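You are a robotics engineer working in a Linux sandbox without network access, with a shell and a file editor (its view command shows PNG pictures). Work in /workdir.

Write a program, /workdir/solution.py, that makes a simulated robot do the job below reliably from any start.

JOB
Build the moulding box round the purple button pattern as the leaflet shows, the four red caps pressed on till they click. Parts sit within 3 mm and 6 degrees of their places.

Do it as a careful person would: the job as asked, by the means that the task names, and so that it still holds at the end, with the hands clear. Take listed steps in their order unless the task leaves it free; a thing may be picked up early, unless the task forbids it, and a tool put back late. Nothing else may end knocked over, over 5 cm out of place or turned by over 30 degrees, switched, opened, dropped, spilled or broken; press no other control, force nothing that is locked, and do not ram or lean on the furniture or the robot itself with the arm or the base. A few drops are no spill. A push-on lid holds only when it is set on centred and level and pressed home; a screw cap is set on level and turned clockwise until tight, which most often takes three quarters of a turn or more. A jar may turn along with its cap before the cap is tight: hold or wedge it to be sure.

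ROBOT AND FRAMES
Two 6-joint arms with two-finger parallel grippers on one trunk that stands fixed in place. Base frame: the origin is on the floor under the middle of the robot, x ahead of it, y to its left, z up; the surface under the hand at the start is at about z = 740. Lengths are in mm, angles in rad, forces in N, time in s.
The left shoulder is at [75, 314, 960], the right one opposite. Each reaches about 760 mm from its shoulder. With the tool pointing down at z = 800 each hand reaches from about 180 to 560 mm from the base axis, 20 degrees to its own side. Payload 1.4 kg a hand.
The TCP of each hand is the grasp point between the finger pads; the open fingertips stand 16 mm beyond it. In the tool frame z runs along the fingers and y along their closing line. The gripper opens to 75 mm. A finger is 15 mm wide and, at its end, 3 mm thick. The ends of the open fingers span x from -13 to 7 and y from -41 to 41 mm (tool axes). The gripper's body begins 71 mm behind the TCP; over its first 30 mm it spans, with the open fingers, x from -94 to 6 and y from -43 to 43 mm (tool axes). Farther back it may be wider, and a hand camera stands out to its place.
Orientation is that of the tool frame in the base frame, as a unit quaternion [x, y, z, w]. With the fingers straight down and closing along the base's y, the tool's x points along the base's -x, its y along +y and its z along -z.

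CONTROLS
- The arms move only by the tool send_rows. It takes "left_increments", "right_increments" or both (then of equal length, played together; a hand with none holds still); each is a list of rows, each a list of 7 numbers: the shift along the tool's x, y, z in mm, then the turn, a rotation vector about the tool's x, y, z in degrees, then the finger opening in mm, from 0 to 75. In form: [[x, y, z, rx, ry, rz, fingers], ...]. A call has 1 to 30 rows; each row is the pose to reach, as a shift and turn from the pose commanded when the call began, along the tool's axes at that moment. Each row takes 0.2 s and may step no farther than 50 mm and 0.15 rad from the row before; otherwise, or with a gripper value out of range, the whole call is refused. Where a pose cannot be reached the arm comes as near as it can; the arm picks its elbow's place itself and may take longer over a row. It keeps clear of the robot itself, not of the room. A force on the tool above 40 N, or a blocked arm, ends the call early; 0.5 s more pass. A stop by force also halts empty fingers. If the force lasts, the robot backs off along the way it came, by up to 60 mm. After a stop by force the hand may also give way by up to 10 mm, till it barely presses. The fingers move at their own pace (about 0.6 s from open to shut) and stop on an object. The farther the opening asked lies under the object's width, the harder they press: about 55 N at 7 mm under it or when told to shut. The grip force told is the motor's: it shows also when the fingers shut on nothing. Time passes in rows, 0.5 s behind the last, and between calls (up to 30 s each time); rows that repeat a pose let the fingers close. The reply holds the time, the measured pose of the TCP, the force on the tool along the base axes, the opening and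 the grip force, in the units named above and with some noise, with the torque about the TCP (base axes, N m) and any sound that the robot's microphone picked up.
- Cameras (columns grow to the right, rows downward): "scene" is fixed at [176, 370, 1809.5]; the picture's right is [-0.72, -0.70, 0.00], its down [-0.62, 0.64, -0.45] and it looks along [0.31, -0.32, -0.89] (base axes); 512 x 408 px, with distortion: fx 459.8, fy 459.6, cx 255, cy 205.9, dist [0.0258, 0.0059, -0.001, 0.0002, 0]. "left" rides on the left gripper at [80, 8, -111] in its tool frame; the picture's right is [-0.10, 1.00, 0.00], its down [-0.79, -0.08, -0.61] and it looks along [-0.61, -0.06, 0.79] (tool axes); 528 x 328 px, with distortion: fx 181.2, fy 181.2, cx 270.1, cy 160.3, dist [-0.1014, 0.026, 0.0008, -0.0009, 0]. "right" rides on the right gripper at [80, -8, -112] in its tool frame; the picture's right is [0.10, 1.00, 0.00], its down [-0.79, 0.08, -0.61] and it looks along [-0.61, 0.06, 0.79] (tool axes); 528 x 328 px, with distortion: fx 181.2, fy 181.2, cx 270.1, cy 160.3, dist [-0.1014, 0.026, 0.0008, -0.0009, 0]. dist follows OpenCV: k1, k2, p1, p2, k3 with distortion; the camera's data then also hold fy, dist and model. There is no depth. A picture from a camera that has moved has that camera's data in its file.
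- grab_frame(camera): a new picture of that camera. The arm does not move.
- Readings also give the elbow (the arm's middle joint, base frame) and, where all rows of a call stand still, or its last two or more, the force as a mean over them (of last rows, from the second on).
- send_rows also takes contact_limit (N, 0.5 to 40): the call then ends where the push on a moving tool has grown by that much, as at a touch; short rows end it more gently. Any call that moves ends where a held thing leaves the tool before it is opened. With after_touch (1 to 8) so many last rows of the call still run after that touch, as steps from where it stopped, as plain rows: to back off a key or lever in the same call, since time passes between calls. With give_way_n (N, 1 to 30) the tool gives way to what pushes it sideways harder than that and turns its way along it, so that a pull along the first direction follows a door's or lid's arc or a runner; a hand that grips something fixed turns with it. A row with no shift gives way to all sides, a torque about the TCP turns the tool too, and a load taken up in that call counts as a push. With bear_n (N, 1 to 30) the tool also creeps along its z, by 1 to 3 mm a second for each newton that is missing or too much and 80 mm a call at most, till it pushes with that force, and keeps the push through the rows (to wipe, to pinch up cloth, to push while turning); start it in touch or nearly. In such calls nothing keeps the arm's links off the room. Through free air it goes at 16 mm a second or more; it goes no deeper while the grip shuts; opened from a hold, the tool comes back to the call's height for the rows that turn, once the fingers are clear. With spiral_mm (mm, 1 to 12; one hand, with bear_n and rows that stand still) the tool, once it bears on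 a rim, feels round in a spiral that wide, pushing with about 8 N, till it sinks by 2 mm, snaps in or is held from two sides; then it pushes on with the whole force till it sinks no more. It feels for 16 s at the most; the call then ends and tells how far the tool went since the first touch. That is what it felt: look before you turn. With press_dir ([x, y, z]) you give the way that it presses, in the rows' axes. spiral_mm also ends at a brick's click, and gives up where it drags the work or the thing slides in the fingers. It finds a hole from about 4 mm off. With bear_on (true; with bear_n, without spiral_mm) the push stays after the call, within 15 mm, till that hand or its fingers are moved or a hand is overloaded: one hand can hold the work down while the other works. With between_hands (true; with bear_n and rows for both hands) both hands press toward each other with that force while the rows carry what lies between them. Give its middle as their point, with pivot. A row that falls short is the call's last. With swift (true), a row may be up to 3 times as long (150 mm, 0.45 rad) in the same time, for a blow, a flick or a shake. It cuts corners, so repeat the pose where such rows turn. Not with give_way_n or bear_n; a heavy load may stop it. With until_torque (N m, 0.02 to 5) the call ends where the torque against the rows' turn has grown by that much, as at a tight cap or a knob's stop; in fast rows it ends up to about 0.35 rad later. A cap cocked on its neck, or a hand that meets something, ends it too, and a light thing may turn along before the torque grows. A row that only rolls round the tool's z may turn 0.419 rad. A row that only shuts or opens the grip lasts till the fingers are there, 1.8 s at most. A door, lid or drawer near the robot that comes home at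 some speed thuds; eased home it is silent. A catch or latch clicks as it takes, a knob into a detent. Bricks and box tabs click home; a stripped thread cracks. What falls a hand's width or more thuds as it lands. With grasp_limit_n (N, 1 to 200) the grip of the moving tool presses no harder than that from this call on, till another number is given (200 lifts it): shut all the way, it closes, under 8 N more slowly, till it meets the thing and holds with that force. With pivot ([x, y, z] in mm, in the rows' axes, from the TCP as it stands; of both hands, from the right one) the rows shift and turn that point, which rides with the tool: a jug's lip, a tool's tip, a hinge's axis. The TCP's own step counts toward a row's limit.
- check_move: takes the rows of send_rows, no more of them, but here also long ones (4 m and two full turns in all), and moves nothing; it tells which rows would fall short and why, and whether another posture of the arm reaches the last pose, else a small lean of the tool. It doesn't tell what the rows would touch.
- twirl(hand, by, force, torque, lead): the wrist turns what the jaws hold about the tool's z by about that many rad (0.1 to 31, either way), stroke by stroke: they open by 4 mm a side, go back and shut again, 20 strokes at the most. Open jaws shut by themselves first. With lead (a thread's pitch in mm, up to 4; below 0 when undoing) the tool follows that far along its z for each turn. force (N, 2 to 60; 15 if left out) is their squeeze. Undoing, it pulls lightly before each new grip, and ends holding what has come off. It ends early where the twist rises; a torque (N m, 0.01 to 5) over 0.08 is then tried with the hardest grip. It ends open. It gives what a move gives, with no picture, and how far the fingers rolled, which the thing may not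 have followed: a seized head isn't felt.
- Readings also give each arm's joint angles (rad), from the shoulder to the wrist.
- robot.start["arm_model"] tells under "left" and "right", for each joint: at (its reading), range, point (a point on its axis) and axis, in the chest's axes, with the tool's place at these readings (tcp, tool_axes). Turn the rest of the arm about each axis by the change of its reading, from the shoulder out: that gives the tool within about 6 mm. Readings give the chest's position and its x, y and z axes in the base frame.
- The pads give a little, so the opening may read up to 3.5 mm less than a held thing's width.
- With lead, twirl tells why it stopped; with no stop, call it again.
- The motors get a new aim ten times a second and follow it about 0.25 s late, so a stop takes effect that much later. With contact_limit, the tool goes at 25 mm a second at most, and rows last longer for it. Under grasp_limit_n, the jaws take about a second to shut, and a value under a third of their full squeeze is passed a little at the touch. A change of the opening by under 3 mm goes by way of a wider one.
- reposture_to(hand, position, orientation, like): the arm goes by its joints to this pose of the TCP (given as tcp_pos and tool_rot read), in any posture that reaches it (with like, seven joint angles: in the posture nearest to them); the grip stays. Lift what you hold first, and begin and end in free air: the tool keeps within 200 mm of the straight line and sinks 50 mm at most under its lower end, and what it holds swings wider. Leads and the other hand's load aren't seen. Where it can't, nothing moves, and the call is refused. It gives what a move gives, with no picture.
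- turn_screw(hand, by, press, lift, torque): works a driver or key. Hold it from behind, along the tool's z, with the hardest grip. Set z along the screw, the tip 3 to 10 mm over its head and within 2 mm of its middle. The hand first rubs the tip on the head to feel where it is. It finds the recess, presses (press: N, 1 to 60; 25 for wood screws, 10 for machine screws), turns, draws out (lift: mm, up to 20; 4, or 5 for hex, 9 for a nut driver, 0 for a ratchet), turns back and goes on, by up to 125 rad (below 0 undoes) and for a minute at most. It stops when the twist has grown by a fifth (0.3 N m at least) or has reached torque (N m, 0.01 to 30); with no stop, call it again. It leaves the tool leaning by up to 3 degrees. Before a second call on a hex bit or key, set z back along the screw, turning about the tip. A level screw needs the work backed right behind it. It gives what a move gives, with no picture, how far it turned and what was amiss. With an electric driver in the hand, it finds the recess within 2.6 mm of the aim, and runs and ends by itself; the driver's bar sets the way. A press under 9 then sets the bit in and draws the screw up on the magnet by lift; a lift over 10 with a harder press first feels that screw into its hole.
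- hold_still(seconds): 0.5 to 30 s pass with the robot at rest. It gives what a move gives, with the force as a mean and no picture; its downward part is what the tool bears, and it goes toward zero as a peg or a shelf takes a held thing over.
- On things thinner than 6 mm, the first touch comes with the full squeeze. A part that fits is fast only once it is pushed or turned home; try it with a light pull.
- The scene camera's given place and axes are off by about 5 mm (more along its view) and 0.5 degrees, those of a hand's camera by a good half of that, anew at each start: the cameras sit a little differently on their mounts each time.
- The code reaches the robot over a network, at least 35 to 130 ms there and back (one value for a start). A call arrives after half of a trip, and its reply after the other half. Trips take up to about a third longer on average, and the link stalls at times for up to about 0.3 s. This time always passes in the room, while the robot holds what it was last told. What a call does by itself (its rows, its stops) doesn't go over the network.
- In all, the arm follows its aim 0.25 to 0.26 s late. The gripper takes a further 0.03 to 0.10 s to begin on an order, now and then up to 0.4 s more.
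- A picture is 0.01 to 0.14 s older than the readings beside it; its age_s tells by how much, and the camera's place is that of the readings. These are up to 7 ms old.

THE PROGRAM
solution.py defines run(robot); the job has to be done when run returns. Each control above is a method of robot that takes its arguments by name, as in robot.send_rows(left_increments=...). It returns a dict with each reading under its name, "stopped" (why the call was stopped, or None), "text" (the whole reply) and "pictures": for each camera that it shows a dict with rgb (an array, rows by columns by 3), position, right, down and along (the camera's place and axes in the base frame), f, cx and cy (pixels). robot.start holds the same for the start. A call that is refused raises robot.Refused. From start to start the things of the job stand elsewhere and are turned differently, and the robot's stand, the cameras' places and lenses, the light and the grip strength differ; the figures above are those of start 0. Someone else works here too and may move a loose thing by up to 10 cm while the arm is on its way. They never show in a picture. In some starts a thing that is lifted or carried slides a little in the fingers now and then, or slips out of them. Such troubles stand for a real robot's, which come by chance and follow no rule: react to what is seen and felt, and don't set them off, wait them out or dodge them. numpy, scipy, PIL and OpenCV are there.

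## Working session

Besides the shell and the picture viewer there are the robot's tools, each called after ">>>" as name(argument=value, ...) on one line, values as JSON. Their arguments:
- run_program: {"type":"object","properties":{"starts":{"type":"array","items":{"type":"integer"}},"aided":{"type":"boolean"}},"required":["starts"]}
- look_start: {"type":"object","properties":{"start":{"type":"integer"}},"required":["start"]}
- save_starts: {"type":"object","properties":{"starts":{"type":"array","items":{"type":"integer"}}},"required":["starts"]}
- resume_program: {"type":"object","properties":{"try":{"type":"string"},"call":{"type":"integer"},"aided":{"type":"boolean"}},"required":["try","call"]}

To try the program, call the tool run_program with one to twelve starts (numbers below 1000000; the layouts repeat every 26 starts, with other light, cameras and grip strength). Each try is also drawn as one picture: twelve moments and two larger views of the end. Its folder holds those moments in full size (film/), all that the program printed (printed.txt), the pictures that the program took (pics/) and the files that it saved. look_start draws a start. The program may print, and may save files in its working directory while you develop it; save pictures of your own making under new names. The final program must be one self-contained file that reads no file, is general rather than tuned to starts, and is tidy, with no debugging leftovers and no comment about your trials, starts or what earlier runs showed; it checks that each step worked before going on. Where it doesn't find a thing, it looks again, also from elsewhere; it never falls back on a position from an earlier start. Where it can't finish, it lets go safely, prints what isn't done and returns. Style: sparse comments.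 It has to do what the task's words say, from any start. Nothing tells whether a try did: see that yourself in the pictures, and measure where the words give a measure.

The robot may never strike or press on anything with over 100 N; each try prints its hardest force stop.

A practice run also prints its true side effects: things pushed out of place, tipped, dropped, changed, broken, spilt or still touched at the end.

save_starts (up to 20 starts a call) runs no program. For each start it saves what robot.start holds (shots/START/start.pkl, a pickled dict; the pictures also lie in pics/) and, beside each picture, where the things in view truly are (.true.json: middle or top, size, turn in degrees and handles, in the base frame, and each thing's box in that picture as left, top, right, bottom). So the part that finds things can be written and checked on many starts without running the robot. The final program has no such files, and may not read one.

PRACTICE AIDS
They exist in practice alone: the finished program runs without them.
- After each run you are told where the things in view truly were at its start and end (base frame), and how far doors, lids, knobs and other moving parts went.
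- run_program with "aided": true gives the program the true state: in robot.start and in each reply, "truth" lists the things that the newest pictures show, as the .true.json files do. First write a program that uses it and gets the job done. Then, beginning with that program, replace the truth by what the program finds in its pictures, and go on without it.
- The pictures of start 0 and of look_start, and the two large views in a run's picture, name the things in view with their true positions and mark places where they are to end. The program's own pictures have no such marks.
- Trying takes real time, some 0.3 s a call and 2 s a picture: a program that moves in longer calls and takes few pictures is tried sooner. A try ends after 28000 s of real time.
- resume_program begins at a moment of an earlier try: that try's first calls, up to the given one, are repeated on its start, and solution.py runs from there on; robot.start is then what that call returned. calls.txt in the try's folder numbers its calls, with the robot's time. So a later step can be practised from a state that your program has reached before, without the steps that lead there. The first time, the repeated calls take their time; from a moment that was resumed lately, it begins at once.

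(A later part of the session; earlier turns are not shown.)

```bash
cd /workdir; wc -l src/*; cat src/1_geom.py src/2_shapes.py src/3_kit.py
```

```text
   202 src/1_geom.py
   169 src/2_shapes.py
   139 src/3_kit.py
   348 src/4_vision.py
   235 src/5_bench.py
   317 src/6_arm.py
   146 src/7_cell.py
   217 src/8_plan.py
   334 src/9_job.py
    50 src/x_log.py
  2157 total
import functools
import itertools
import math

import cv2
import numpy as np
from scipy.spatial import ConvexHull
from scipy.spatial.transform import Rotation

X, Y, Z = np.eye(3)
SIDES = ("left", "right")


# ---------------------------------------------------------------- frames

def norm(v):
    return float(np.linalg.norm(v))


def unit(v):
    v = np.asarray(v, float)
    return v / np.maximum(np.linalg.norm(v, axis=-1, keepdims=True), 1e-12)


def rotation(vec):
    return cv2.Rodrigues(np.asarray(vec, float).reshape(3, 1))[0]


def rotvec(R):
    return Rotation.from_matrix(R).as_rotvec()


def turn(axis, degrees):
    return rotation(unit(axis) * math.radians(degrees))


def frame(p=(0, 0, 0), R=None):
    T = np.eye(4)
    T[:3, 3] = p
    if R is not None:
        T[:3, :3] = R
    return T


def inverse(T):
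    return frame(-T[:3, :3].T @ T[:3, 3], T[:3, :3].T)


def apply(T, points):
    return np.asarray(points, float) @ T[:3, :3].T + T[:3, 3]


def shifted(T, offset):
    return frame(T[:3, 3] + offset, T[:3, :3])


def nudged(T, d):
    """T shifted by d[:3] and turned by d[3:] about its own origin, in the parent's axes."""
    return frame(T[:3, 3] + d[:3], rotation(d[3:]) @ T[:3, :3])


def gap(T, start):
    """The nudge that takes start to T."""
    return np.r_[T[:3, 3] - start[:3, 3], rotvec(T[:3, :3] @ start[:3, :3].T)]


def pivoted(about, d):
    """The motion that shifts a point by d[:3] and turns all else about it by d[3:]."""
    return frame(about + d[:3], rotation(d[3:])) @ frame(-np.asarray(about))


def spread_of(shift, degrees):
    """Covariance of a nudge from its standard deviations."""
    return np.diag(np.r_[np.ones(3) * shift, np.ones(3) * np.radians(degrees)] ** 2)


def twice(R):
    return np.kron(np.eye(2), R)


def skew(v):
    return np.array([[0, -v[2], v[1]], [v[2], 0, -v[0]], [-v[1], v[0], 0.0]])


def angle(a, b):
    return math.degrees(math.acos(np.clip(unit(a) @ unit(b), -1, 1)))


def wrap(degrees):
    return (degrees + 180) % 360 - 180


def heading(v):
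    return math.degrees(math.atan2(v[1], v[0]))


def swing(a, b):
    """The shortest rotation that takes direction a to direction b."""
    axis = np.cross(a, b)
    if norm(axis) < 1e-9:
        axis = np.cross(a, X if abs(unit(a)[0]) < 0.9 else Y)
    return turn(axis, angle(a, b))


def tool_down(azimuth, lean=0.0, roll=0.0):
    """Fingers down, spun by roll, then leant so that their tips point out along the azimuth."""
    return turn(Z, azimuth) @ turn(Y, -lean) @ turn(Z, roll) @ np.diag([-1.0, 1.0, -1.0])


# ---------------------------------------------------------------- kinematics

class Kinematics:
    """Closed-form model of one arm: yaw, three pitches, wrist yaw and roll."""

    JOINTS = [0, 1, 3, 4, 5, 6]
    STRAIGHT = np.array([0, math.pi / 2, 0, 0, math.pi / 2, 0])

    def __init__(self, model, chest):
        T, points, axes = np.eye(4), [], []
        for j, q in zip(self.JOINTS, self.STRAIGHT):
            point, axis = np.add(model["point"][j], chest), unit(model["axis"][j])
            points.append(apply(T, point))
            axes.append(T[:3, :3] @ axis)
            R = rotation(axis * (q - model["at"][j]))
            T = T @ frame(point - R @ point, R)
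        tcp = apply(T, np.add(model["tcp"], chest))
        self.low, self.high = np.array(model["range"])[self.JOINTS].T
        self.base = np.array([points[0][0], points[0][1], points[1][2]])
        self.offset = points[1][0] - points[0][0]
        self.upper = points[2][0] - points[1][0]
        fore = points[3] - points[2]
        self.fore, self.crook = math.hypot(fore[0], fore[2]), math.atan2(fore[2], fore[0])
        self.link = points[4][0] - points[3][0]
        self.hand = np.array([points[3][2] - tcp[2], 0, tcp[0] - points[4][0]])
        self.signs = np.sign([axes[0][2], axes[4][2], axes[5][0]])

    def chain(self, q):
        """The tool's pose, and a point on each joint's axis with that axis."""
        yaw = self.signs[0] * q[0]
        out, across = np.array([math.cos(yaw), math.sin(yaw), 0]), np.array([-math.sin(yaw), math.cos(yaw), 0])
        pitch = q[1] - math.pi / 2 + np.array([0, q[2] - self.crook, q[2] + q[3]])
        links = np.cos(pitch)[:, None] * out - np.sin(pitch)[:, None] * Z
        shoulder = self.base + self.offset * out
        elbow, wrist, knuckle = shoulder + np.cumsum(links * [[self.upper], [self.fore], [self.link]], axis=0)
        up = math.sin(pitch[2]) * out + math.cos(pitch[2]) * Z
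        side, roll = self.signs[1] * (q[4] - math.pi / 2), self.signs[2] * q[5]
        z = math.cos(side) * links[2] + math.sin(side) * across
        y = math.cos(side) * across - math.sin(side) * links[2]
        R = np.array([math.sin(roll) * y - math.cos(roll) * up, math.cos(roll) * y + math.sin(roll) * up, z]).T
        points = np.array([self.base, shoulder, elbow, wrist, knuckle, knuckle])
        axes = np.array([self.signs[0] * Z, across, across, across, self.signs[1] * up, self.signs[2] * z])
        return frame(knuckle + R @ self.hand, R), points, axes

    def pose(self, q):
        return self.chain(q)[0]

    def jacobian(self, q):
        T, points, axes = self.chain(q)
        return np.vstack([np.cross(axes, T[:3, 3] - points).T, axes.T])

    def solve(self, T, least_bend=0.0):
        """Joint angles for one pose or a stack of poses; the arm stretches toward one too far."""
        R, x, z = T[..., :3, :3], T[..., :3, 0], T[..., :3, 2]
        knuckle = T[..., :3, 3] - R @ self.hand - self.base
        yaw = np.arctan2(knuckle[..., 1], knuckle[..., 0])
        out = np.stack([np.cos(yaw), np.sin(yaw), 0 * yaw], -1)
        across = np.stack([-np.sin(yaw), np.cos(yaw), 0 * yaw], -1)
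        side = np.arcsin(np.clip((z * across).sum(-1), -1, 1))
        pitch = np.arctan2(-z[..., 2], (z * out).sum(-1))
        up = np.sin(pitch)[..., None] * out + np.cos(pitch)[..., None] * Z
        roll = np.arctan2((T[..., :3, 1] * up).sum(-1), -(x * up).sum(-1))
        r = np.hypot(knuckle[..., 0], knuckle[..., 1]) - self.offset - self.link * np.cos(pitch)
        drop = -knuckle[..., 2] - self.link * np.sin(pitch)
        cosine = (r * r + drop * drop - self.upper ** 2 - self.fore ** 2) / (2 * self.upper * self.fore)
        bend = np.arccos(np.clip(cosine, -1, math.cos(least_bend)))
        upper = np.arctan2(drop, r) - np.arctan2(self.fore * np.sin(bend), self.upper + self.fore * np.cos(bend))
        elbow = bend + self.crook
        return np.stack([self.signs[0] * yaw, upper + math.pi / 2, elbow, pitch - upper - elbow,
                         self.signs[1] * side + math.pi / 2, self.signs[2] * roll], -1)

    def slack(self, q):
        """How far (rad) the posture is from the nearest joint limit or the stretched elbow."""
        room = np.minimum(q - self.low, self.high - q)
        room[..., 2] = np.minimum(room[..., 2], (q[..., 2] - self.crook) / 3)
        return room.min(-1)

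    def loads(self, q):
        """Rough torques (N m) of the arm's own weight on its joints."""
        T, points, axes = self.chain(q)
        centres = np.vstack([(points[1:4] + points[2:5]) / 2, points[4] + 60 * T[:3, 2]])
        levers = (np.cross(centres - points[:, None], -Z) * axes[:, None]).sum(-1)
        return (levers * (np.arange(4) >= np.minimum(np.arange(6) - 1, 3)[:, None])) @ [0.012, 0.009, 0.004, 0.008]

    def refine(self, q, T):
        """Joint angles that agree both with rounded readings and with the pose read."""
        weight = np.array([10.0] * 3 + [1200.0] * 3)
        J = self.jacobian(q) * weight[:, None]
        return q + np.linalg.solve(J.T @ J + np.eye(6) / 0.0006 ** 2, J.T @ (gap(T, self.pose(q)) * weight))

    def joints_of(self, reply, side):
        T = frame(reply[side + "_tcp_pos"], Rotation.from_quat(reply[side + "_tool_rot"]).as_matrix())
        return self.refine(np.array(reply[side + "_joint angles"])[self.JOINTS], T)


# ---------------------------------------------------------------- shapes

COLOURS = {
    "table": (158, 155, 149), "board": (170, 143, 115), "wood": (205, 165, 108), "plate": (235, 224, 206),
    "paper": (240, 229, 210), "post": (102, 101, 99), "steel": (145, 139, 130), "finger": (48, 46, 44),
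    "red": (230, 72, 58), "green": (82, 160, 75), "yellow": (240, 200, 55), "blue": (95, 142, 188),
    "purple": (168, 124, 196), "grey": (120, 121, 121), "hole": (25, 25, 25),
}
STUFF = list(COLOURS)
PALETTE = np.array(list(COLOURS.values()), float)


class Solid:
    """The convex hull of some points. Only marked solids are matched against pictures."""

    def __init__(self, points, stuff, marked=True):
        hull = ConvexHull(points)
        points = np.asarray(points, float)
        same = np.abs(hull.equations[:, None] - hull.equations).max(-1) < 1e-5
        first, face = np.unique(same.argmax(1), return_inverse=True)
        self.planes = hull.equations[first]
        self.corners = points[hull.vertices]
        edges = [(*np.delete(hull.simplices[i], k), face[i], face[n])
                 for i, row in enumerate(hull.neighbors) for k, n in enumerate(row) if face[i] < face[n]]
        edges = np.array(edges)
        self.ends, self.faces = points[edges[:, :2]], self.planes[edges[:, 2:]]
        self.stuff, self.marked = STUFF.index(stuff), marked
        self.centre = (self.corners.min(0) + self.corners.max(0)) / 2
        self.radius = np.linalg.norm(self.corners - self.centre, axis=1).max()

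    def skin(self, spacing):
        """Points about evenly spread over the corners, edges and faces."""
        points = [self.corners]
        points += [np.linspace(a, b, math.ceil(norm(b - a) / spacing) + 1) for a, b in self.ends]
        grid = np.stack(np.meshgrid(*map(np.arange, self.corners.min(0), self.corners.max(0), [spacing] * 3)), -1)
        grid = grid.reshape(-1, 3)
        height = grid @ self.planes[:, :3].T + self.planes[:, 3]
        under = (height.max(1) < 0) & (height.max(1) > -spacing)
        points.append((grid - height.max(1)[:, None] * self.planes[height.argmax(1), :3])[under])
        points = np.vstack(points)
        return points[np.sort(np.unique(np.round(points / (0.7 * spacing)), axis=0, return_index=True)[1])]


def box(x, y, z, stuff, bevel=0.0, marked=True):
    corners = np.array(list(itertools.product(x, y, z)), float)
    inward = np.sign(corners.mean(0) - corners) * bevel
    return Solid(np.vstack([corners + inward * (1 - axis) for axis in np.eye(3)]), stuff, marked)


def lathe(profile, stuff, at=(0, 0, 0), facets=24, marked=True):
    a = np.arange(facets) * 2 * math.pi / facets
    grow = 1 + (1 - math.cos(math.pi / facets)) * 2 / 3
    rings = [np.c_[r * grow * np.cos(a), r * grow * np.sin(a), z + 0 * a] for r, z in profile]
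    return Solid(np.vstack(rings) + at, stuff, marked)


class Shape:
    """A rigid union of convex solids."""

    def __init__(self, solids):
        self.solids = solids
        self.centres = np.array([s.centre for s in solids])
        self.radii = np.array([s.radius for s in solids])
        self.stuffs = np.array([s.stuff for s in solids])
        self.corners = np.vstack([s.corners for s in solids])
        marked = [s for s in solids if s.marked]
        self.ends = np.vstack([s.ends for s in marked] + [np.zeros((0, 2, 3))])
        self.faces = np.vstack([s.faces for s in marked] + [np.zeros((0, 2, 4))])
        self.owner = np.repeat([i for i, s in enumerate(solids) if s.marked], [len(s.ends) for s in marked]).astype(int)

    def cast(self, origin, rays):
        """Distance, solid and surface normal of each unit ray's first hit."""
        depth, which, normal = np.full(len(rays), np.inf), np.zeros(len(rays), int), np.zeros((len(rays), 3))
        offset = self.centres - origin
        along = rays @ offset.T
        near = ((offset ** 2).sum(1) - along ** 2 < self.radii ** 2) & (along > -self.radii)
        for k in np.flatnonzero(near.any(0)):
            rows, planes = np.flatnonzero(near[:, k]), self.solids[k].planes
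            slope = rays[rows] @ planes[:, :3].T
            slope[np.abs(slope) < 1e-9] = 1e-9
            t = -(planes[:, :3] @ origin + planes[:, 3]) / slope
            entries = np.where(slope < 0, t, -np.inf)
            entry = entries.max(1)
            hit = (entry < np.where(slope > 0, t, np.inf).min(1)) & (entry > 0) & (entry < depth[rows])
            rows = rows[hit]
            depth[rows], which[rows], normal[rows] = entry[hit], k, planes[entries[hit].argmax(1), :3]
        return depth, which, normal

    def outline(self, eye):
        """Edges that are silhouettes or sharp creases from this point of view."""
        front = self.faces[:, :, :3] @ eye + self.faces[:, :, 3] > 0
        sharp = (self.faces[:, 0, :3] * self.faces[:, 1, :3]).sum(1) < 0.5
        keep = (front[:, 0] != front[:, 1]) | (front[:, 0] & sharp)
        return self.ends[keep], self.owner[keep]

    def clearance(self, points, reach):
        """A lower bound on each point's distance from the shape; negative inside, reach at most."""
        result = np.full(len(points), float(reach))
        apart = (points ** 2).sum(1)[:, None] - 2 * points @ self.centres.T + (self.centres ** 2).sum(1)
        near = apart < (self.radii + reach) ** 2
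        for k in np.flatnonzero(near.any(0)):
            rows, planes = np.flatnonzero(near[:, k]), self.solids[k].planes
            result[rows] = np.minimum(result[rows], (points[rows] @ planes[:, :3].T + planes[:, 3]).max(1))
        return result


class Body:
    def __init__(self, shape, pose=np.eye(4), marked=False):
        self.shape, self.pose, self.marked = shape, pose, marked

    def moved(self, motion):
        return Body(self.shape, motion @ self.pose, self.marked)


class Ground:
    """A height map of the bench, in 1 mm cells."""

    CORNER, SIZE = np.array([-400, -640]), (780, 1240)
    MARGINS = (0, 2, 4, 7, 12, 22)

    def __init__(self, bodies, under=None):
        self.height = np.full(self.SIZE, TABLE, np.float32) if under is None else under.height.copy()
        for body in bodies:
            for solid in body.shape.solids:
                self.stamp(solid, body.pose)

    def stamp(self, solid, pose):
        corners = apply(pose, solid.corners)[:, :2] - self.CORNER
        low = np.clip(np.floor(corners.min(0)), 0, self.SIZE).astype(int)
        high = np.clip(np.ceil(corners.max(0)) + 1, 0, self.SIZE).astype(int)
        x, y = np.arange(low[0], high[0])[:, None] + self.CORNER[0], np.arange(low[1], high[1]) + self.CORNER[1]
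        top, bottom = np.full(high - low, np.inf), np.full(high - low, -np.inf)
        for a, b, c, d in solid.planes @ inverse(pose):
            c = c if abs(c) > 1e-6 else 1e-6
            level = (0.01 - a * x - b * y - d) / c
            top, bottom = (np.minimum(top, level), bottom) if c > 0 else (top, np.maximum(bottom, level))
        cells = self.height[low[0]:high[0], low[1]:high[1]]
        np.maximum(cells, np.where(top >= bottom, top, TABLE), out=cells)

    def grown(self):
        maps = [self.height]
        for step in np.diff(self.MARGINS):
            maps.append(cv2.dilate(maps[-1], cv2.getStructuringElement(cv2.MORPH_ELLIPSE, (2 * step + 1,) * 2)))
        return np.stack(maps, -1).reshape(-1, len(maps))

    def shrunk(self):
        return cv2.erode(self.height, np.ones((3, 3))).ravel()

    def cells(self, points):
        ij = np.clip((points[..., :2] - self.CORNER + 0.5).astype(int), 0, np.subtract(self.SIZE, 1))
        return ij[..., 0] * self.SIZE[1] + ij[..., 1]

    def clearance(self, points):
        """How far each point is from what stands on the bench, 24 mm at most."""
        above = points[..., 2:].astype(np.float32) - self.grown[self.cells(points)]
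        return np.minimum(above, np.float32(self.MARGINS) * 1.05 + 0.9).max(-1)

    def lift(self, points):
        """How far each set of points must rise, or may sink, to rest on the bench."""
        return (self.shrunk[self.cells(points)] - points[..., 2]).max(-1)


def placed(poses, points):
    """The points as each of a stack of poses puts them."""
    return points @ np.swapaxes(poses[..., :3, :3], -1, -2) + poses[..., None, :3, 3]


# ---------------------------------------------------------------- the kit
# All places are in the base's frame: its middle at board level, x toward the leaflet, y toward the wall racks.

BENCH_LEVEL, TABLE, PLATE, POCKET, POST, STUD, WALL, NOTCH = 748.5, -8.5, 20.0, 15.3, 68.0, 6.8, 47.5, 40.7
POSTS = [(52, 68), (52, -68), (-52, 68), (-52, -68)]
PEGS = [(0, 54), (0, -54)]
RACKS, RACK_Y, RAIL = {"short wall": (-90, -30), "notched wall": (30, 90)}, 245, 11.8
RELIEF = [[(-29, -11), (-29, 11), (-9, 0)]] + [[(x, -11), (x, 11), (x + 7, 11), (x + 7, -11)] for x in (8, 20)]
PINCH = np.array([0, 0, 9.0])
QUARTERS = list(itertools.product((-1, 1), (-1, 1)))


def board_shape():
    solids = [box((-199.6, 329.1), (-369.3, 369.3), (TABLE, 0), "board"),
              box((-230, 700), (-800, 800), (-40, TABLE), "table", marked=False),
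              box((27.1, 62.9), (-217.9, -182.1), (0, 25.9), "wood"),
              Solid([(x + d, y, z) for x, z in ((132.2, 6.2), (283.1, 268.4)) for y in (-209.7, 209.7) for d in (0, 2)],
                    "paper")]
    for s, t in QUARTERS:
        solids.append(box((s * 85.9, s * 95.4), (t * 75.8, t * 110.4), (0, 7.85), "wood"))
        solids.append(box((s * 60.8, s * 95.4), (t * 100.8, t * 110.4), (0, 7.85), "wood"))
    for name, half in (("short wall", 34.8), ("notched wall", 49.9)):
        for x, s in itertools.product(RACKS[name], (-1, 1)):
            solids.append(box((x + s * 3.7, x + s * 11.3), (RACK_Y - half, RACK_Y + half), (0, RAIL), "wood"))
    return Shape(solids)


def base_shape():
    def peg(x, y, z):
        return lathe([(3, z), (3, z + STUD - 1.5), (1.8, z + STUD)], "steel", (x, y, 0), 8, marked=False)

    long, wide, half, slot = 99.87, 84.85, 11.87, 3.5
    solids = [box((-wide, wide), (-long, long), (0, POCKET), "plate")] + [peg(x, y, PLATE) for x, y in PEGS]
    for s in (-1, 1):
        solids.append(box((s * 27.8, s * wide), (-long, long), (0, PLATE), "plate"))
        solids.append(box((-wide, wide), (s * 40.8, s * long), (0, PLATE), "plate"))
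    for x, y in POSTS:
        solids.append(peg(x, y, POST))
        for along_x, along_y in (((-4.9, half),) * 2, ((slot, half), (-half, half)), ((-half, half), (slot, half)),
                                 ((-half, -slot),) * 2):
            solids.append(box(x + np.sign(x) * np.array(along_x), y + np.sign(y) * np.array(along_y),
                              (PLATE, POST), "post"))
    return Shape(solids)


def finger_solids(width):
    slices = [(15.3, 3.0, -6, -0.2), (-8.8, 7.0, -28.3, 0.7), (-50, 24, -60, 2.2), (-62, 27, -94, 2.2)]
    return [Solid([(x, s * (width / 2 + y), z) for z, outer, back, inner in slices[i:i + 2]
                   for x in (5.7, back) for y in (inner, outer)], "finger", marked=i < 2)
            for i in range(3) for s in (-1, 1)]


PALM = box((-94, 8), (-50, 50), (-170, -62), "finger", marked=False)
HAND_CAMERA = [box((66, 102), (-24, 24), (-134, -96), "finger", 8, False),
               box((8, 80), (-12, 12), (-165, -112), "finger", 4, False)]


@functools.lru_cache(None)
def hand_shape(half_millimetres):
    return Shape(finger_solids(half_millimetres / 2) + [PALM])


@functools.lru_cache(None)
def hand_points(width):
    """Points on the hand, with the room that each should keep."""
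    spacings = [4, 4, 9, 9, 18, 18, 25, 12, 20]
    points = np.vstack([s.skin(d) for s, d in zip(finger_solids(width) + [PALM] + HAND_CAMERA, spacings)])
    return points, np.interp(-points[:, 2], [0, 60], [1.0, 5.0])


class Kind:
    """A sort of part. Its frame stands in the middle of its foot, with x along its length.

    grips: (centre, closing axis, width, cost). rock: how far (degrees) the jaws may be aslant when they take it.
    entry: the height from which it is let into its seat. lets: (height, roll, pitch, cost) at which it may be let go.
    """

    def __init__(self, name, solids, middle, spins, rests, grips, rock, entry, lets):
        self.name, self.shape, self.middle = name, Shape(solids), np.array([0, 0, middle])
        self.grips, self.rock, self.entry = grips, rock, entry
        self.colour = STUFF[solids[0].stuff]
        self.radius = np.linalg.norm(self.shape.corners - self.middle, axis=1).max()
        self.points = np.vstack([s.skin(min(6, self.radius / 4)) for s in solids if s.marked])
        self.round = spins > 2
        self.spins = np.array([frame(R=turn(Z, a)) for a in np.arange(spins) * 360 / spins])
        self.rests = [np.eye(3)] + [turn(axis, degrees) for axis, degrees in rests]
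        self.lets = np.unique(np.vstack([np.array([(0, 0, 0, 0)] + lets) * [1, s, s, 1] for s in (-1, 1)]), axis=0)

    def grasps(self):
        """Tool poses in the part's frame, with the width and the cost of each."""
        rows = []
        for (centre, axis, width, cost), lean in itertools.product(self.grips, range(-180, 180, 6)):
            for y in (axis, -axis):
                z = -Z if y[2] == 0 else Y
                pose = frame(centre, turn(y, lean) @ np.array([np.cross(y, z), y, z]).T) @ frame(-PINCH)
                points, room = hand_points(round(width + 6))
                if (self.shape.clearance(apply(pose, points), 8) > room).all():
                    rows.append((pose, width, cost))
        return tuple(map(np.array, zip(*rows)))


def kit():
    over, side = (X, 180), (X, 90)
    relief = [Solid([(x, y, z) for x, y in ring for z in (16, 18)], "purple", False) for ring in RELIEF]
    thick, wall_lets = (-2.87, 2.87), [(8, 0, 0, 0.6), (16, 0, 0, 1), (16, 2, 0, 1.6), (30, 3.5, 0, 3), (38, 7, 0, 5)]
    pitches = [(0, 0, 5, 1), (0, 0, 10, 3)]
    kinds = [
        Kind("pattern", [box((-39.95, 39.95), (-26.95, 26.95), (0, 16), "purple", 0.7)] + relief, 8, 1, [over, side, (X, -90)],
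             [((x, 0, z), Y, 54, abs(x) / 30 + (z > 14) * 0.3) for x in (-24, -12, 0, 12, 24) for z in (14, 16)],
             10, PLATE - POCKET, [(0, 4, 0, 0.7), (0, 8, 0, 2), (0, 12, 0, 4)]),
        Kind("cone", [lathe([(7.87, 0), (7.87, 12.6), (5.25, 19.25), (4.4, 19.9)], "green")], 10, 36, [side, over],
             [((x, 0, z), Y, 16, cost) for x, z, cost in ((0, 8, 0.5), (0, 11, 0), (0, 13, 0.3), (0, 15, 1), (0, 17, 2), (3.5, 9, 2))],
             12, STUD, pitches + [(2.5, 0, 0, 1), (2.5, 0, 5, 2)]),
        Kind("notched wall", [box((-62.5, 62.5), thick, (0, NOTCH), "blue", 0.6)]
             + [box((s * 15.9, s * 62.5), thick, (0, WALL), "blue", 0.6) for s in (-1, 1)], 23, 2, [side, over],
             [((x, 0, z), Y, 6, abs(x) / 40 + (z > 30) * 0.2) for x in (-24, -12, 0, 12, 24) for z in (29, 36)]
             + [((x, 0, z), X, 46.5, 1 + (z - 50) / 2) for x in (-39.25, 39.25) for z in (50, 51.5)],
             18, POST - PLATE, wall_lets),
        Kind("short wall", [box((-46.4, 46.4), thick, (0, WALL), "blue", 0.7)], 23.7, 2, [side, (Y, 90)],
             [((x, 0, z), Y, 6, abs(x) / 40 + (z - 36) / 20) for x in (-30, -20, -10, 0, 10, 20, 30) for z in (36, 43)],
             18, POST - PLATE, wall_lets),
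        Kind("cap", [lathe([(13.8, 0), (13.8, 12.9), (12.8, 13.9)], "red")], 7, 36, [over, side],
             [((0, 0, z), Y, 28, cost) for z, cost in ((3, 1), (7, 0.6), (11, 0), (12.5, 0.4))], 12, STUD, pitches),
        Kind("bridge", [box((-66.2, 66.2), (-15, 15), (4, 20.4), "grey")]
             + [box((s * 57.1, s * 66.2), (-15, 15), (0, 20.4), "grey") for s in (-1, 1)]
             + [lathe([(6.8, 3.9), (6.8, 20.5)], "hole", facets=16)], 12, 2, [side, over],
             [((x, 0, z), Y, 30, abs(x) / 30 + (z - 14) / 10) for x in (-30, -15, 0, 15, 30) for z in (14, 18)],
             24, WALL - NOTCH, [(0, 5, 0, 1), (0, 10, 0, 3)]),
        Kind("pin", [lathe([(3.95, 0), (5.75, 3), (5.75, 51)], "yellow", facets=16),
                     lathe([(5.75, 50.5), (12.7, 58.2), (12.7, 70.8), (12, 71.5)], "yellow")], 52, 36, [side, over],
             [((0, 0, z), Y, 26, cost) for z, cost in ((66, 0), (68, 0.3))], 12, 45, [(10, 0, 0, 0.5), (20, 0, 0, 1)]),
    ]
    return {kind.name: kind for kind in kinds}


BOARD, BASE, KINDS = board_shape(), base_shape(), kit()
```

```bash
cd /workdir; cat src/4_vision.py
```

```text
# ---------------------------------------------------------------- pictures

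CHROMA_TESTS = {
    "red": lambda warm, tint: (tint > 0.5) & (warm > 1.1),
    "green": lambda warm, tint: (tint < -0.45) & (warm < 0.75),
    "yellow": lambda warm, tint: (warm - 3 * tint > 1.6) & (warm > 0.75) & (tint < 0.05),
    "blue": lambda warm, tint: (warm < -0.12) & (tint < 0.25) & (tint > -0.4),
    "purple": lambda warm, tint: (tint > 0.3) & (warm < 0.5),
    "grey": lambda warm, tint: (np.abs(warm - 0.06) < 0.25) & (np.abs(tint) < 0.2),
    "board": lambda warm, tint: (np.abs(warm - 0.7) < 0.3) & (np.abs(tint) < 0.2),
}
WIDE, NARROW = (12, 10, 8, 6, 5), (5, 4, 3, 2.5, 2)
RNG = np.random.default_rng(0)


def features(rgb):
    """Log brightness and two chroma channels."""
    rgb = np.asarray(rgb, np.float32)
    r, g, b = rgb[..., 0], rgb[..., 1], rgb[..., 2]
    total = r + g + b + 36
    return np.stack([np.log(total), 6 * (r - g) / total, 6 * (b - (r + g) / 2) / total], -1)


def sample(image, uv):
    grid = np.asarray(uv, np.float32).reshape(len(uv), -1, 2)
    values = cv2.remap(image, grid, None, cv2.INTER_LINEAR, borderMode=cv2.BORDER_REPLICATE)
    return values.reshape(uv.shape[:-1] + image.shape[2:])


class Picture:
    """One camera frame. Its pose has x to the right, y down and z along the view."""

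    def __init__(self, data, balance=(1, 1, 1)):
        self.raw = np.asarray(data["rgb"], np.float32)
        self.rebalance(balance)
        self.size = np.array(self.raw.shape[1::-1])
        self.focal = np.array([data["f"], data.get("fy", data["f"])], float)
        self.centre = np.array([data["cx"], data["cy"]], float)
        self.dist = np.array(data.get("dist", np.zeros(5)), float)
        axes = Rotation.from_matrix(np.array([data["right"], data["down"], data["along"]]).T).as_matrix()
        self.read = frame(data["position"], axes)
        self.pose, self.robot = self.read.copy(), []

    def rebalance(self, balance):
        self.rgb = self.raw * np.float32(balance)
        self.features = features(self.rgb)
        chroma = cv2.GaussianBlur(self.features, (0, 0), 0.6)[..., 1:]
        self.warm, self.tint = chroma @ np.float32([0.53, -0.85]), chroma @ np.float32([0.85, 0.53])

    def coloured(self, colour):
        """1 where the picture has that colour, else 0."""
        return np.float32(CHROMA_TESTS[colour](self.warm, self.tint))

    def grid(self, step):
        u, v = (np.arange(0, n, step) + (step - 1) / 2 for n in self.size)
        return np.stack(np.meshgrid(u, v), -1)

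    def stuff(self, bodies, step=4):
        """What the model shows at each pixel; -1 for nothing."""
        uv = self.grid(step)
        _, body, stuff, _ = cast(self.pose[:3, 3], self.rays(uv.reshape(-1, 2)), bodies)
        coarse = np.where(body < 0, -1, stuff).reshape(uv.shape[:2])
        return coarse.repeat(step, 0).repeat(step, 1)[:self.size[1], :self.size[0]]

    def bend(self, xy):
        k1, k2, p1, p2, k3 = self.dist
        x, y = xy[..., 0], xy[..., 1]
        r2 = x * x + y * y
        radial = 1 + r2 * (k1 + r2 * (k2 + r2 * k3))
        return np.stack([x * radial + 2 * p1 * x * y + p2 * (r2 + 2 * x * x),
                         y * radial + 2 * p2 * x * y + p1 * (r2 + 2 * y * y)], -1)

    def pixels(self, points):
        local = apply(inverse(self.pose), points)
        xy = np.clip(local[..., :2] / np.maximum(local[..., 2:], 1.0), -3, 3)
        return np.where(local[..., 2:] > 15, self.bend(xy) * self.focal + self.centre, -1e4)

    def slopes(self, points):
        """Change of each point's pixel with its position."""
        return np.stack([self.pixels(points + 0.05 * a) - self.pixels(points - 0.05 * a) for a in np.eye(3)], -1) * 10

    def rays(self, uv):
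        goal = np.clip((np.asarray(uv, float) - self.centre) / self.focal, -1.8, 1.8)
        xy = goal.copy()
        for _ in range(9):
            xy += (goal - self.bend(xy)) * 0.9
        return unit(np.concatenate([xy, np.ones_like(xy[..., :1])], -1)) @ self.pose[:3, :3].T

    def inside(self, uv, margin=3):
        return ((uv > margin) & (uv < self.size - 1 - margin)).all(-1)

    def on_level(self, uv, z):
        rays, eye = self.rays(uv), self.pose[:3, 3]
        return eye + rays * ((z - eye[2]) / np.minimum(rays[..., 2], -1e-3))[..., None]


def cast(eye, rays, bodies):
    """Distance, body, stuff and normal of each ray's first hit; body -1 where there is none."""
    n = len(rays)
    depth, body, stuff, normal = np.full(n, np.inf), np.full(n, -1), np.zeros(n, int), np.tile(Z, (n, 1))
    for i, b in enumerate(bodies):
        R = b.pose[:3, :3]
        d, which, facing = b.shape.cast((eye - b.pose[:3, 3]) @ R, rays @ R)
        hit = d < depth
        depth[hit], body[hit], stuff[hit], normal[hit] = d[hit], i, b.shape.stuffs[which[hit]], facing[hit] @ R.T
    return depth, body, stuff, normal


class Edges:
    """Points on the model's visible edges, with the colour step that the picture should show there."""

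    def __init__(self, picture, bodies, spacing=3.0):
        eye = picture.pose[:3, 3]
        ends, body, solid, pitch = [], [], [], []
        for i, b in enumerate(bodies):
            if b.marked:
                lines, owner = b.shape.outline(apply(inverse(b.pose), eye))
                ends.append(apply(b.pose, lines))
                body.append(np.full(len(lines), i))
                solid.append(owner)
                pitch.append(np.clip(b.shape.radii[owner] / 50, 0.6, 2.5) * spacing)
        ends, body, solid, pitch = (np.concatenate(a) for a in (ends, body, solid, pitch))
        line, share = self.spread(picture, ends, pitch)
        points = ends[line, 0] + (ends[line, 1] - ends[line, 0]) * share[:, None]
        uv = picture.pixels(points)
        keep = picture.inside(uv) & (np.linalg.norm(points - eye, axis=1) > 50)
        keep[keep] = cast(eye, unit(points[keep] - eye), bodies)[0] > np.linalg.norm(points[keep] - eye, axis=1) - 0.6
        line, self.points, self.uv = line[keep], points[keep], uv[keep]
        self.body, self.solid = body[line], solid[line]
        self.slopes = picture.slopes(self.points)
        self.tangent = unit(np.einsum("nij,nj->ni", self.slopes, ends[line, 1] - ends[line, 0]))
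        self.normal = self.tangent[:, ::-1] * [1, -1]
        self.describe(picture, bodies)

    @staticmethod
    def spread(picture, ends, pitch):
        """Shares along the lines that lie about evenly spaced in the picture."""
        cuts = np.ceil(np.linalg.norm(ends[:, 1] - ends[:, 0], axis=1) / 25).astype(int)
        line = np.repeat(np.arange(len(ends)), cuts)
        start = (np.arange(len(line)) - np.repeat(np.cumsum(cuts) - cuts, cuts)) / cuts[line]
        a, b = (picture.pixels(ends[line, 0] + (ends[line, 1] - ends[line, 0]) * s[:, None])
                for s in (start, start + 1 / cuts[line]))
        shown = picture.inside(a, -60) & picture.inside(b, -60)
        length = np.where(shown, np.linalg.norm(b - a, axis=1) / pitch[line], 0)
        total = np.cumsum(length)
        marks = np.arange(0.5, total[-1], 1.0) if len(total) else np.zeros(0)
        piece = np.searchsorted(total, marks)
        return line[piece], start[piece] + (1 - (total[piece] - marks) / length[piece]) / cuts[line[piece]]

    def describe(self, picture, bodies):
        probes = self.uv[:, None] + self.normal[:, None] * np.array([-0.5, 0.5, -1.8, 1.8])[:, None]
        rays = picture.rays(probes.reshape(-1, 2))
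        _, body, stuff, normal = cast(picture.pose[:3, 3], rays, bodies)
        glare = ((stuff == STUFF.index("red")) & (normal[:, 2] > 0.5) & (rays[:, 2] > -0.27)).reshape(-1, 4).any(1)
        shade = np.where(stuff == STUFF.index("paper"), 1, 0.58 + 0.42 * np.clip(normal[:, 2], -0.4, 1))
        look = features(PALETTE[stuff] * shade[:, None]).reshape(-1, 4, 3)
        body, stuff = body.reshape(-1, 4), stuff.reshape(-1, 4)
        self.step = look[:, 1] - look[:, 0]
        self.contrast = np.linalg.norm(self.step, axis=1)
        plain = np.linalg.norm(look[:, 2:] - look[:, :2], axis=2).max(1) < 0.5 * self.contrast
        on_hand = (stuff[:, :2] == STUFF.index("finger")).all(1)
        certain = (body[:, :2] >= 0).all(1) | (np.linalg.norm(self.step[:, 1:], axis=1) > 0.8)
        self.select(plain & (self.contrast > 0.25) & certain & ~on_hand & ~glare)

    def select(self, keep):
        for name, value in list(vars(self).items()):
            setattr(self, name, value[keep])

    def motion(self, about):
        """Change of each pixel as the point is nudged about a centre: n x 2 x 6."""
        arm = self.points - about
        return np.concatenate([self.slopes, np.cross(arm[:, None], self.slopes)], -1)

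    def across(self, picture, offsets):
        """The picture's colours along each normal."""
        line = self.uv[:, None] + self.normal[:, None] * offsets[:, None]
        return sum(sample(picture.rgb, line + t * self.tangent[:, None]) for t in (-0.7, 0, 0.7)) / 3

    def support(self, picture):
        """The share of the points that lie on some edge of the picture; glossy faces take on any colour."""
        if len(self.uv) < 12:
            return 0.0
        look = features(self.across(picture, np.arange(-2.5, 2.6, 0.5)))
        rise = np.linalg.norm(look[:, 4:] - look[:, :-4], axis=2)
        return float(np.mean(rise[:, 1:-1].max(1) > np.maximum(rise[:, [0, -1]].max(1), 0.12)))

    def find(self, picture, reach):
        """Offsets along the normals to the picture's edges, and whether there is one."""
        s = np.arange(-reach - 2.5, reach + 2.6, 0.5)
        rgb = self.across(picture, s)
        look = features(rgb)
        rise = (look[:, 4:] - look[:, :-4]) @ (self.step / self.contrast[:, None] ** 2)[:, :, None]
        rise = rise[:, 3:-3, 0]
        score = np.minimum(rise, 0.6 + 0.1 * rise) * np.exp(-0.5 * (s[5:-5] / (1.2 * reach)) ** 2)
        rows, k = np.arange(len(rgb)), score.argmax(1)
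        found = rise[rows, k] > 0.22
        window = rgb[rows[:, None], k[:, None] + np.arange(11)]
        change = window[:, 8:10].mean(1) - window[:, 1:3].mean(1)
        change -= 0.5 * change.mean(1, keepdims=True)
        slope = np.einsum("nkc,nc->nk", window[:, 2:] - window[:, :-2], unit(change))
        slope = np.maximum(slope - 0.35 * slope[:, 2:7].max(1, keepdims=True), 0) + 1e-9
        bloom = 0.35 * np.clip(look[rows, k + 9, 0] - look[rows, k + 1, 0], -1.6, 1.6)
        return s[k + 5] + slope @ np.arange(-2, 2.1, 0.5) / slope.sum(1) + bloom, found


def search(picture, edges, about, spread, blurs, hidden, tries=400):
    """The nudge of the edges, within the given covariance, that lays them best on the picture."""
    some = RNG.permutation(len(edges.uv))[:320]
    arm, normal = (edges.points[some] - about).astype(np.float32), edges.normal[some].astype(np.float32)
    step = (edges.step[some] / edges.contrast[some, None] ** 2).astype(np.float32)
    root, view = np.linalg.cholesky(spread + 1e-12 * np.eye(6)), picture.pose[:3, :3]
    draws = RNG.normal(size=(3 * tries, 6))
    draws[0] = 0
    for blur in blurs:
        image = cv2.GaussianBlur(picture.features, (0, 0), blur * 0.7)
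        image[hidden] = np.nan
        nudges = draws @ root.T
        R = (view.T @ Rotation.from_rotvec(nudges[:, 3:]).as_matrix()).astype(np.float32)
        t = ((about + nudges[:, :3] - picture.pose[:3, 3]) @ view).astype(np.float32)
        local = arm @ R.transpose(0, 2, 1) + t[:, None]
        uv = picture.bend(local[..., :2] / np.maximum(local[..., 2:], 10)) * np.float32(picture.focal)
        uv += np.float32(picture.centre)
        rise = ((sample(image, uv + normal * blur) - sample(image, uv - normal * blur)) * step).sum(-1)
        rise = np.where(picture.inside(uv, 1) & np.isfinite(rise), np.clip(rise, -0.2, 0.7), 0.12)
        score = rise.mean(1) - 0.002 * (draws ** 2).sum(1)
        elite = draws[np.argsort(-score)[:tries // 20]]
        jitter = np.cov(elite.T) * 0.5 + 0.002 * np.eye(6)
        parents = elite[(RNG.random(tries) ** 2 * len(elite)).astype(int)]
        draws = np.vstack([elite[:5], parents + RNG.multivariate_normal(np.zeros(6), jitter, tries)])
    return root @ elite[0]


def robust_step(design, offsets, found, information, pull, scale, noise=0.8):
    """Robust least squares with a prior that pulls the step toward pull."""
    step = np.zeros(design.shape[1])
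    for width in (2 * scale, 1.4 * scale, scale, scale):
        weight = found / (1 + ((offsets - design @ step) / width) ** 2) ** 2 / noise ** 2
        total = design.T @ (design * weight[:, None]) + information
        step = np.linalg.solve(total, design.T @ (weight * offsets) + information @ pull)
    return step, total, offsets - design @ step


class Fit:
    """The motion that lays bodies' edges on pictures. Each view is (picture, moving bodies, still bodies)."""

    def __init__(self, views, about, spread, reaches=(3, 2), searches=()):
        self.views, self.about, self.nudge, self.spread = views, about, np.zeros(6), spread
        self.quality, self.count = 0.0, 0
        for k, blurs in enumerate(searches):
            picture = views[-1][0]
            edges = self.edges(*views[-1], 4)
            if len(edges.uv) >= 12:
                hidden = cv2.dilate(np.uint8(picture.stuff(picture.robot) >= 0), np.ones((7, 7))) > 0
                self.advance(search(picture, edges, about + self.nudge[:3], spread / 8 ** k, blurs, hidden))
        for reach in reaches:
            rows = [self.rows(view, reach) for view in views]
            design, offsets, found = (np.concatenate(column) for column in zip(*rows))
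            if len(offsets) < 8:
                return
            step, total, rest = robust_step(design, offsets, found, np.linalg.inv(spread), -self.nudge, 0.4 * reach)
            self.advance(step)
            self.spread, self.count = np.linalg.inv(total), len(offsets)
            self.quality = float(np.mean(found & (np.abs(rest) < 1)))

    @property
    def motion(self):
        return pivoted(self.about, self.nudge)

    def support(self):
        return self.edges(*self.views[-1], 2).support(self.views[-1][0])

    def advance(self, step):
        self.nudge = np.r_[self.nudge[:3] + step[:3], rotvec(rotation(step[3:]) @ rotation(self.nudge[3:]))]

    def edges(self, picture, moving, still, spacing):
        return Edges(picture, [body.moved(self.motion) for body in moving] + still, spacing)

    def rows(self, view, reach):
        edges = self.edges(*view, 3 if len(view[1]) > 1 else 2)
        if not len(edges.uv):
            return np.zeros((0, 6)), np.zeros(0), np.zeros(0, bool)
        design = np.einsum("ni,nij->nj", edges.normal, edges.motion(self.about + self.nudge[:3]))
        return design, *edges.find(view[0], reach)


def relief_evidence(picture, pose):
    """How much better the pattern's relief shows at this pose than turned end for end."""
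    ends = np.array([(a, b) for ring in RELIEF for a, b in zip(ring, ring[1:] + ring[:1]) if math.dist(a, b) > 10], float)
    lines = ends[:, :1] + (ends[:, 1:] - ends[:, :1]) * np.linspace(0.15, 0.85, 9)[:, None]
    offsets, normals = np.linspace(-2.5, 2.5, 9), unit(ends[:, 1] - ends[:, 0])[:, ::-1] * [1, -1]
    flat = lines[:, :, None] + normals[:, None, None] * offsets[:, None]
    contrasts, shown, eye = [], True, picture.pose[:3, 3]
    for sign in (1, -1):
        points = apply(pose, np.concatenate([sign * flat, 17 + 0 * flat[..., :1]], -1))
        middles = points[:, :, 4].reshape(-1, 3)
        clear = np.isinf(cast(eye, unit(middles - eye), picture.robot)[0]) & picture.inside(picture.pixels(middles))
        shown &= clear.reshape(len(ends), -1).mean(1) > 0.7
        light = np.median(sample(picture.features, picture.pixels(points))[..., 0], axis=1)
        contrasts.append(np.sqrt(np.ptp(light - np.outer(light @ offsets, offsets) / (2 * offsets @ offsets), axis=1)))
    return (contrasts[0] - contrasts[1])[shown].sum()


class Patch:
    """The piece of a picture round a place, as evidence for or against a part's silhouette there."""

    CELLS = 72

    def __init__(self, picture, kind, place, others):
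        self.picture, self.kind = picture, kind
        eye, middle = picture.pose[:3, 3], picture.pixels(place)
        half = min(np.linalg.norm(picture.slopes(place), 2) * (1.3 * kind.radius + 14), 260)
        self.corner, self.step = middle - half, 2 * half / self.CELLS
        uv = self.corner + self.step * np.stack(np.meshgrid(*[np.arange(self.CELLS)] * 2), -1)
        rays = picture.rays(uv.reshape(-1, 2))
        depth, body, stuff, _ = cast(eye, rays, others + picture.robot)
        height = eye[2] + rays[:, 2] * np.minimum(depth, 1e4)
        hidden = (depth < norm(place - eye)) & (height > max(place[2] - kind.middle[2] + 2, 2))
        stuff = np.where(body < 0, -1, stuff).reshape(uv.shape[:2])
        vote = 2 * sample(picture.coloured(kind.colour), uv) - 1
        alike = [kind.colour, "paper"] + (["post", "steel", "plate", "finger", "table"] if kind.colour == "grey" else [])
        doubtful = cv2.dilate(np.uint8(np.isin(stuff, [STUFF.index(s) for s in alike])), np.ones((3, 3))) > 0
        vote[doubtful] = np.minimum(vote[doubtful], 0)
        table = stuff == STUFF.index("table")
        if kind.colour == "grey" and table.any():
            light = sample(picture.features, uv)[..., 0]
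            vote[table] += np.clip((np.median(light[table]) - light[table] - 0.08) * 4, -0.3, 0.3)
        vote[(hidden.reshape(vote.shape) & (vote < 0)) | ~picture.inside(uv, 0)] = 0
        self.vote = np.float32(vote)

    def silhouettes(self, poses):
        outlines = [np.int32(16 * np.clip((self.picture.pixels(placed(poses, s.corners)) - self.corner) / self.step,
                                          -500, 500)) for s in self.kind.shape.solids if s.marked]
        for hulls in zip(*outlines):
            canvas = np.zeros(self.vote.shape, np.uint8)
            for hull in hulls:
                cv2.fillConvexPoly(canvas, cv2.convexHull(hull), 1, cv2.LINE_8, 4)
            yield canvas

    def scores(self, poses):
        return np.array([np.vdot(self.vote, canvas) for canvas in self.silhouettes(poses)])

    def tally(self, pose):
        """Shares of the silhouette that speak for the part and against it."""
        votes = self.vote[next(self.silhouettes(pose[None])) > 0]
        return np.array([np.maximum(votes, 0).sum(), np.maximum(-votes, 0).sum()]) / max(len(votes), 1)
```

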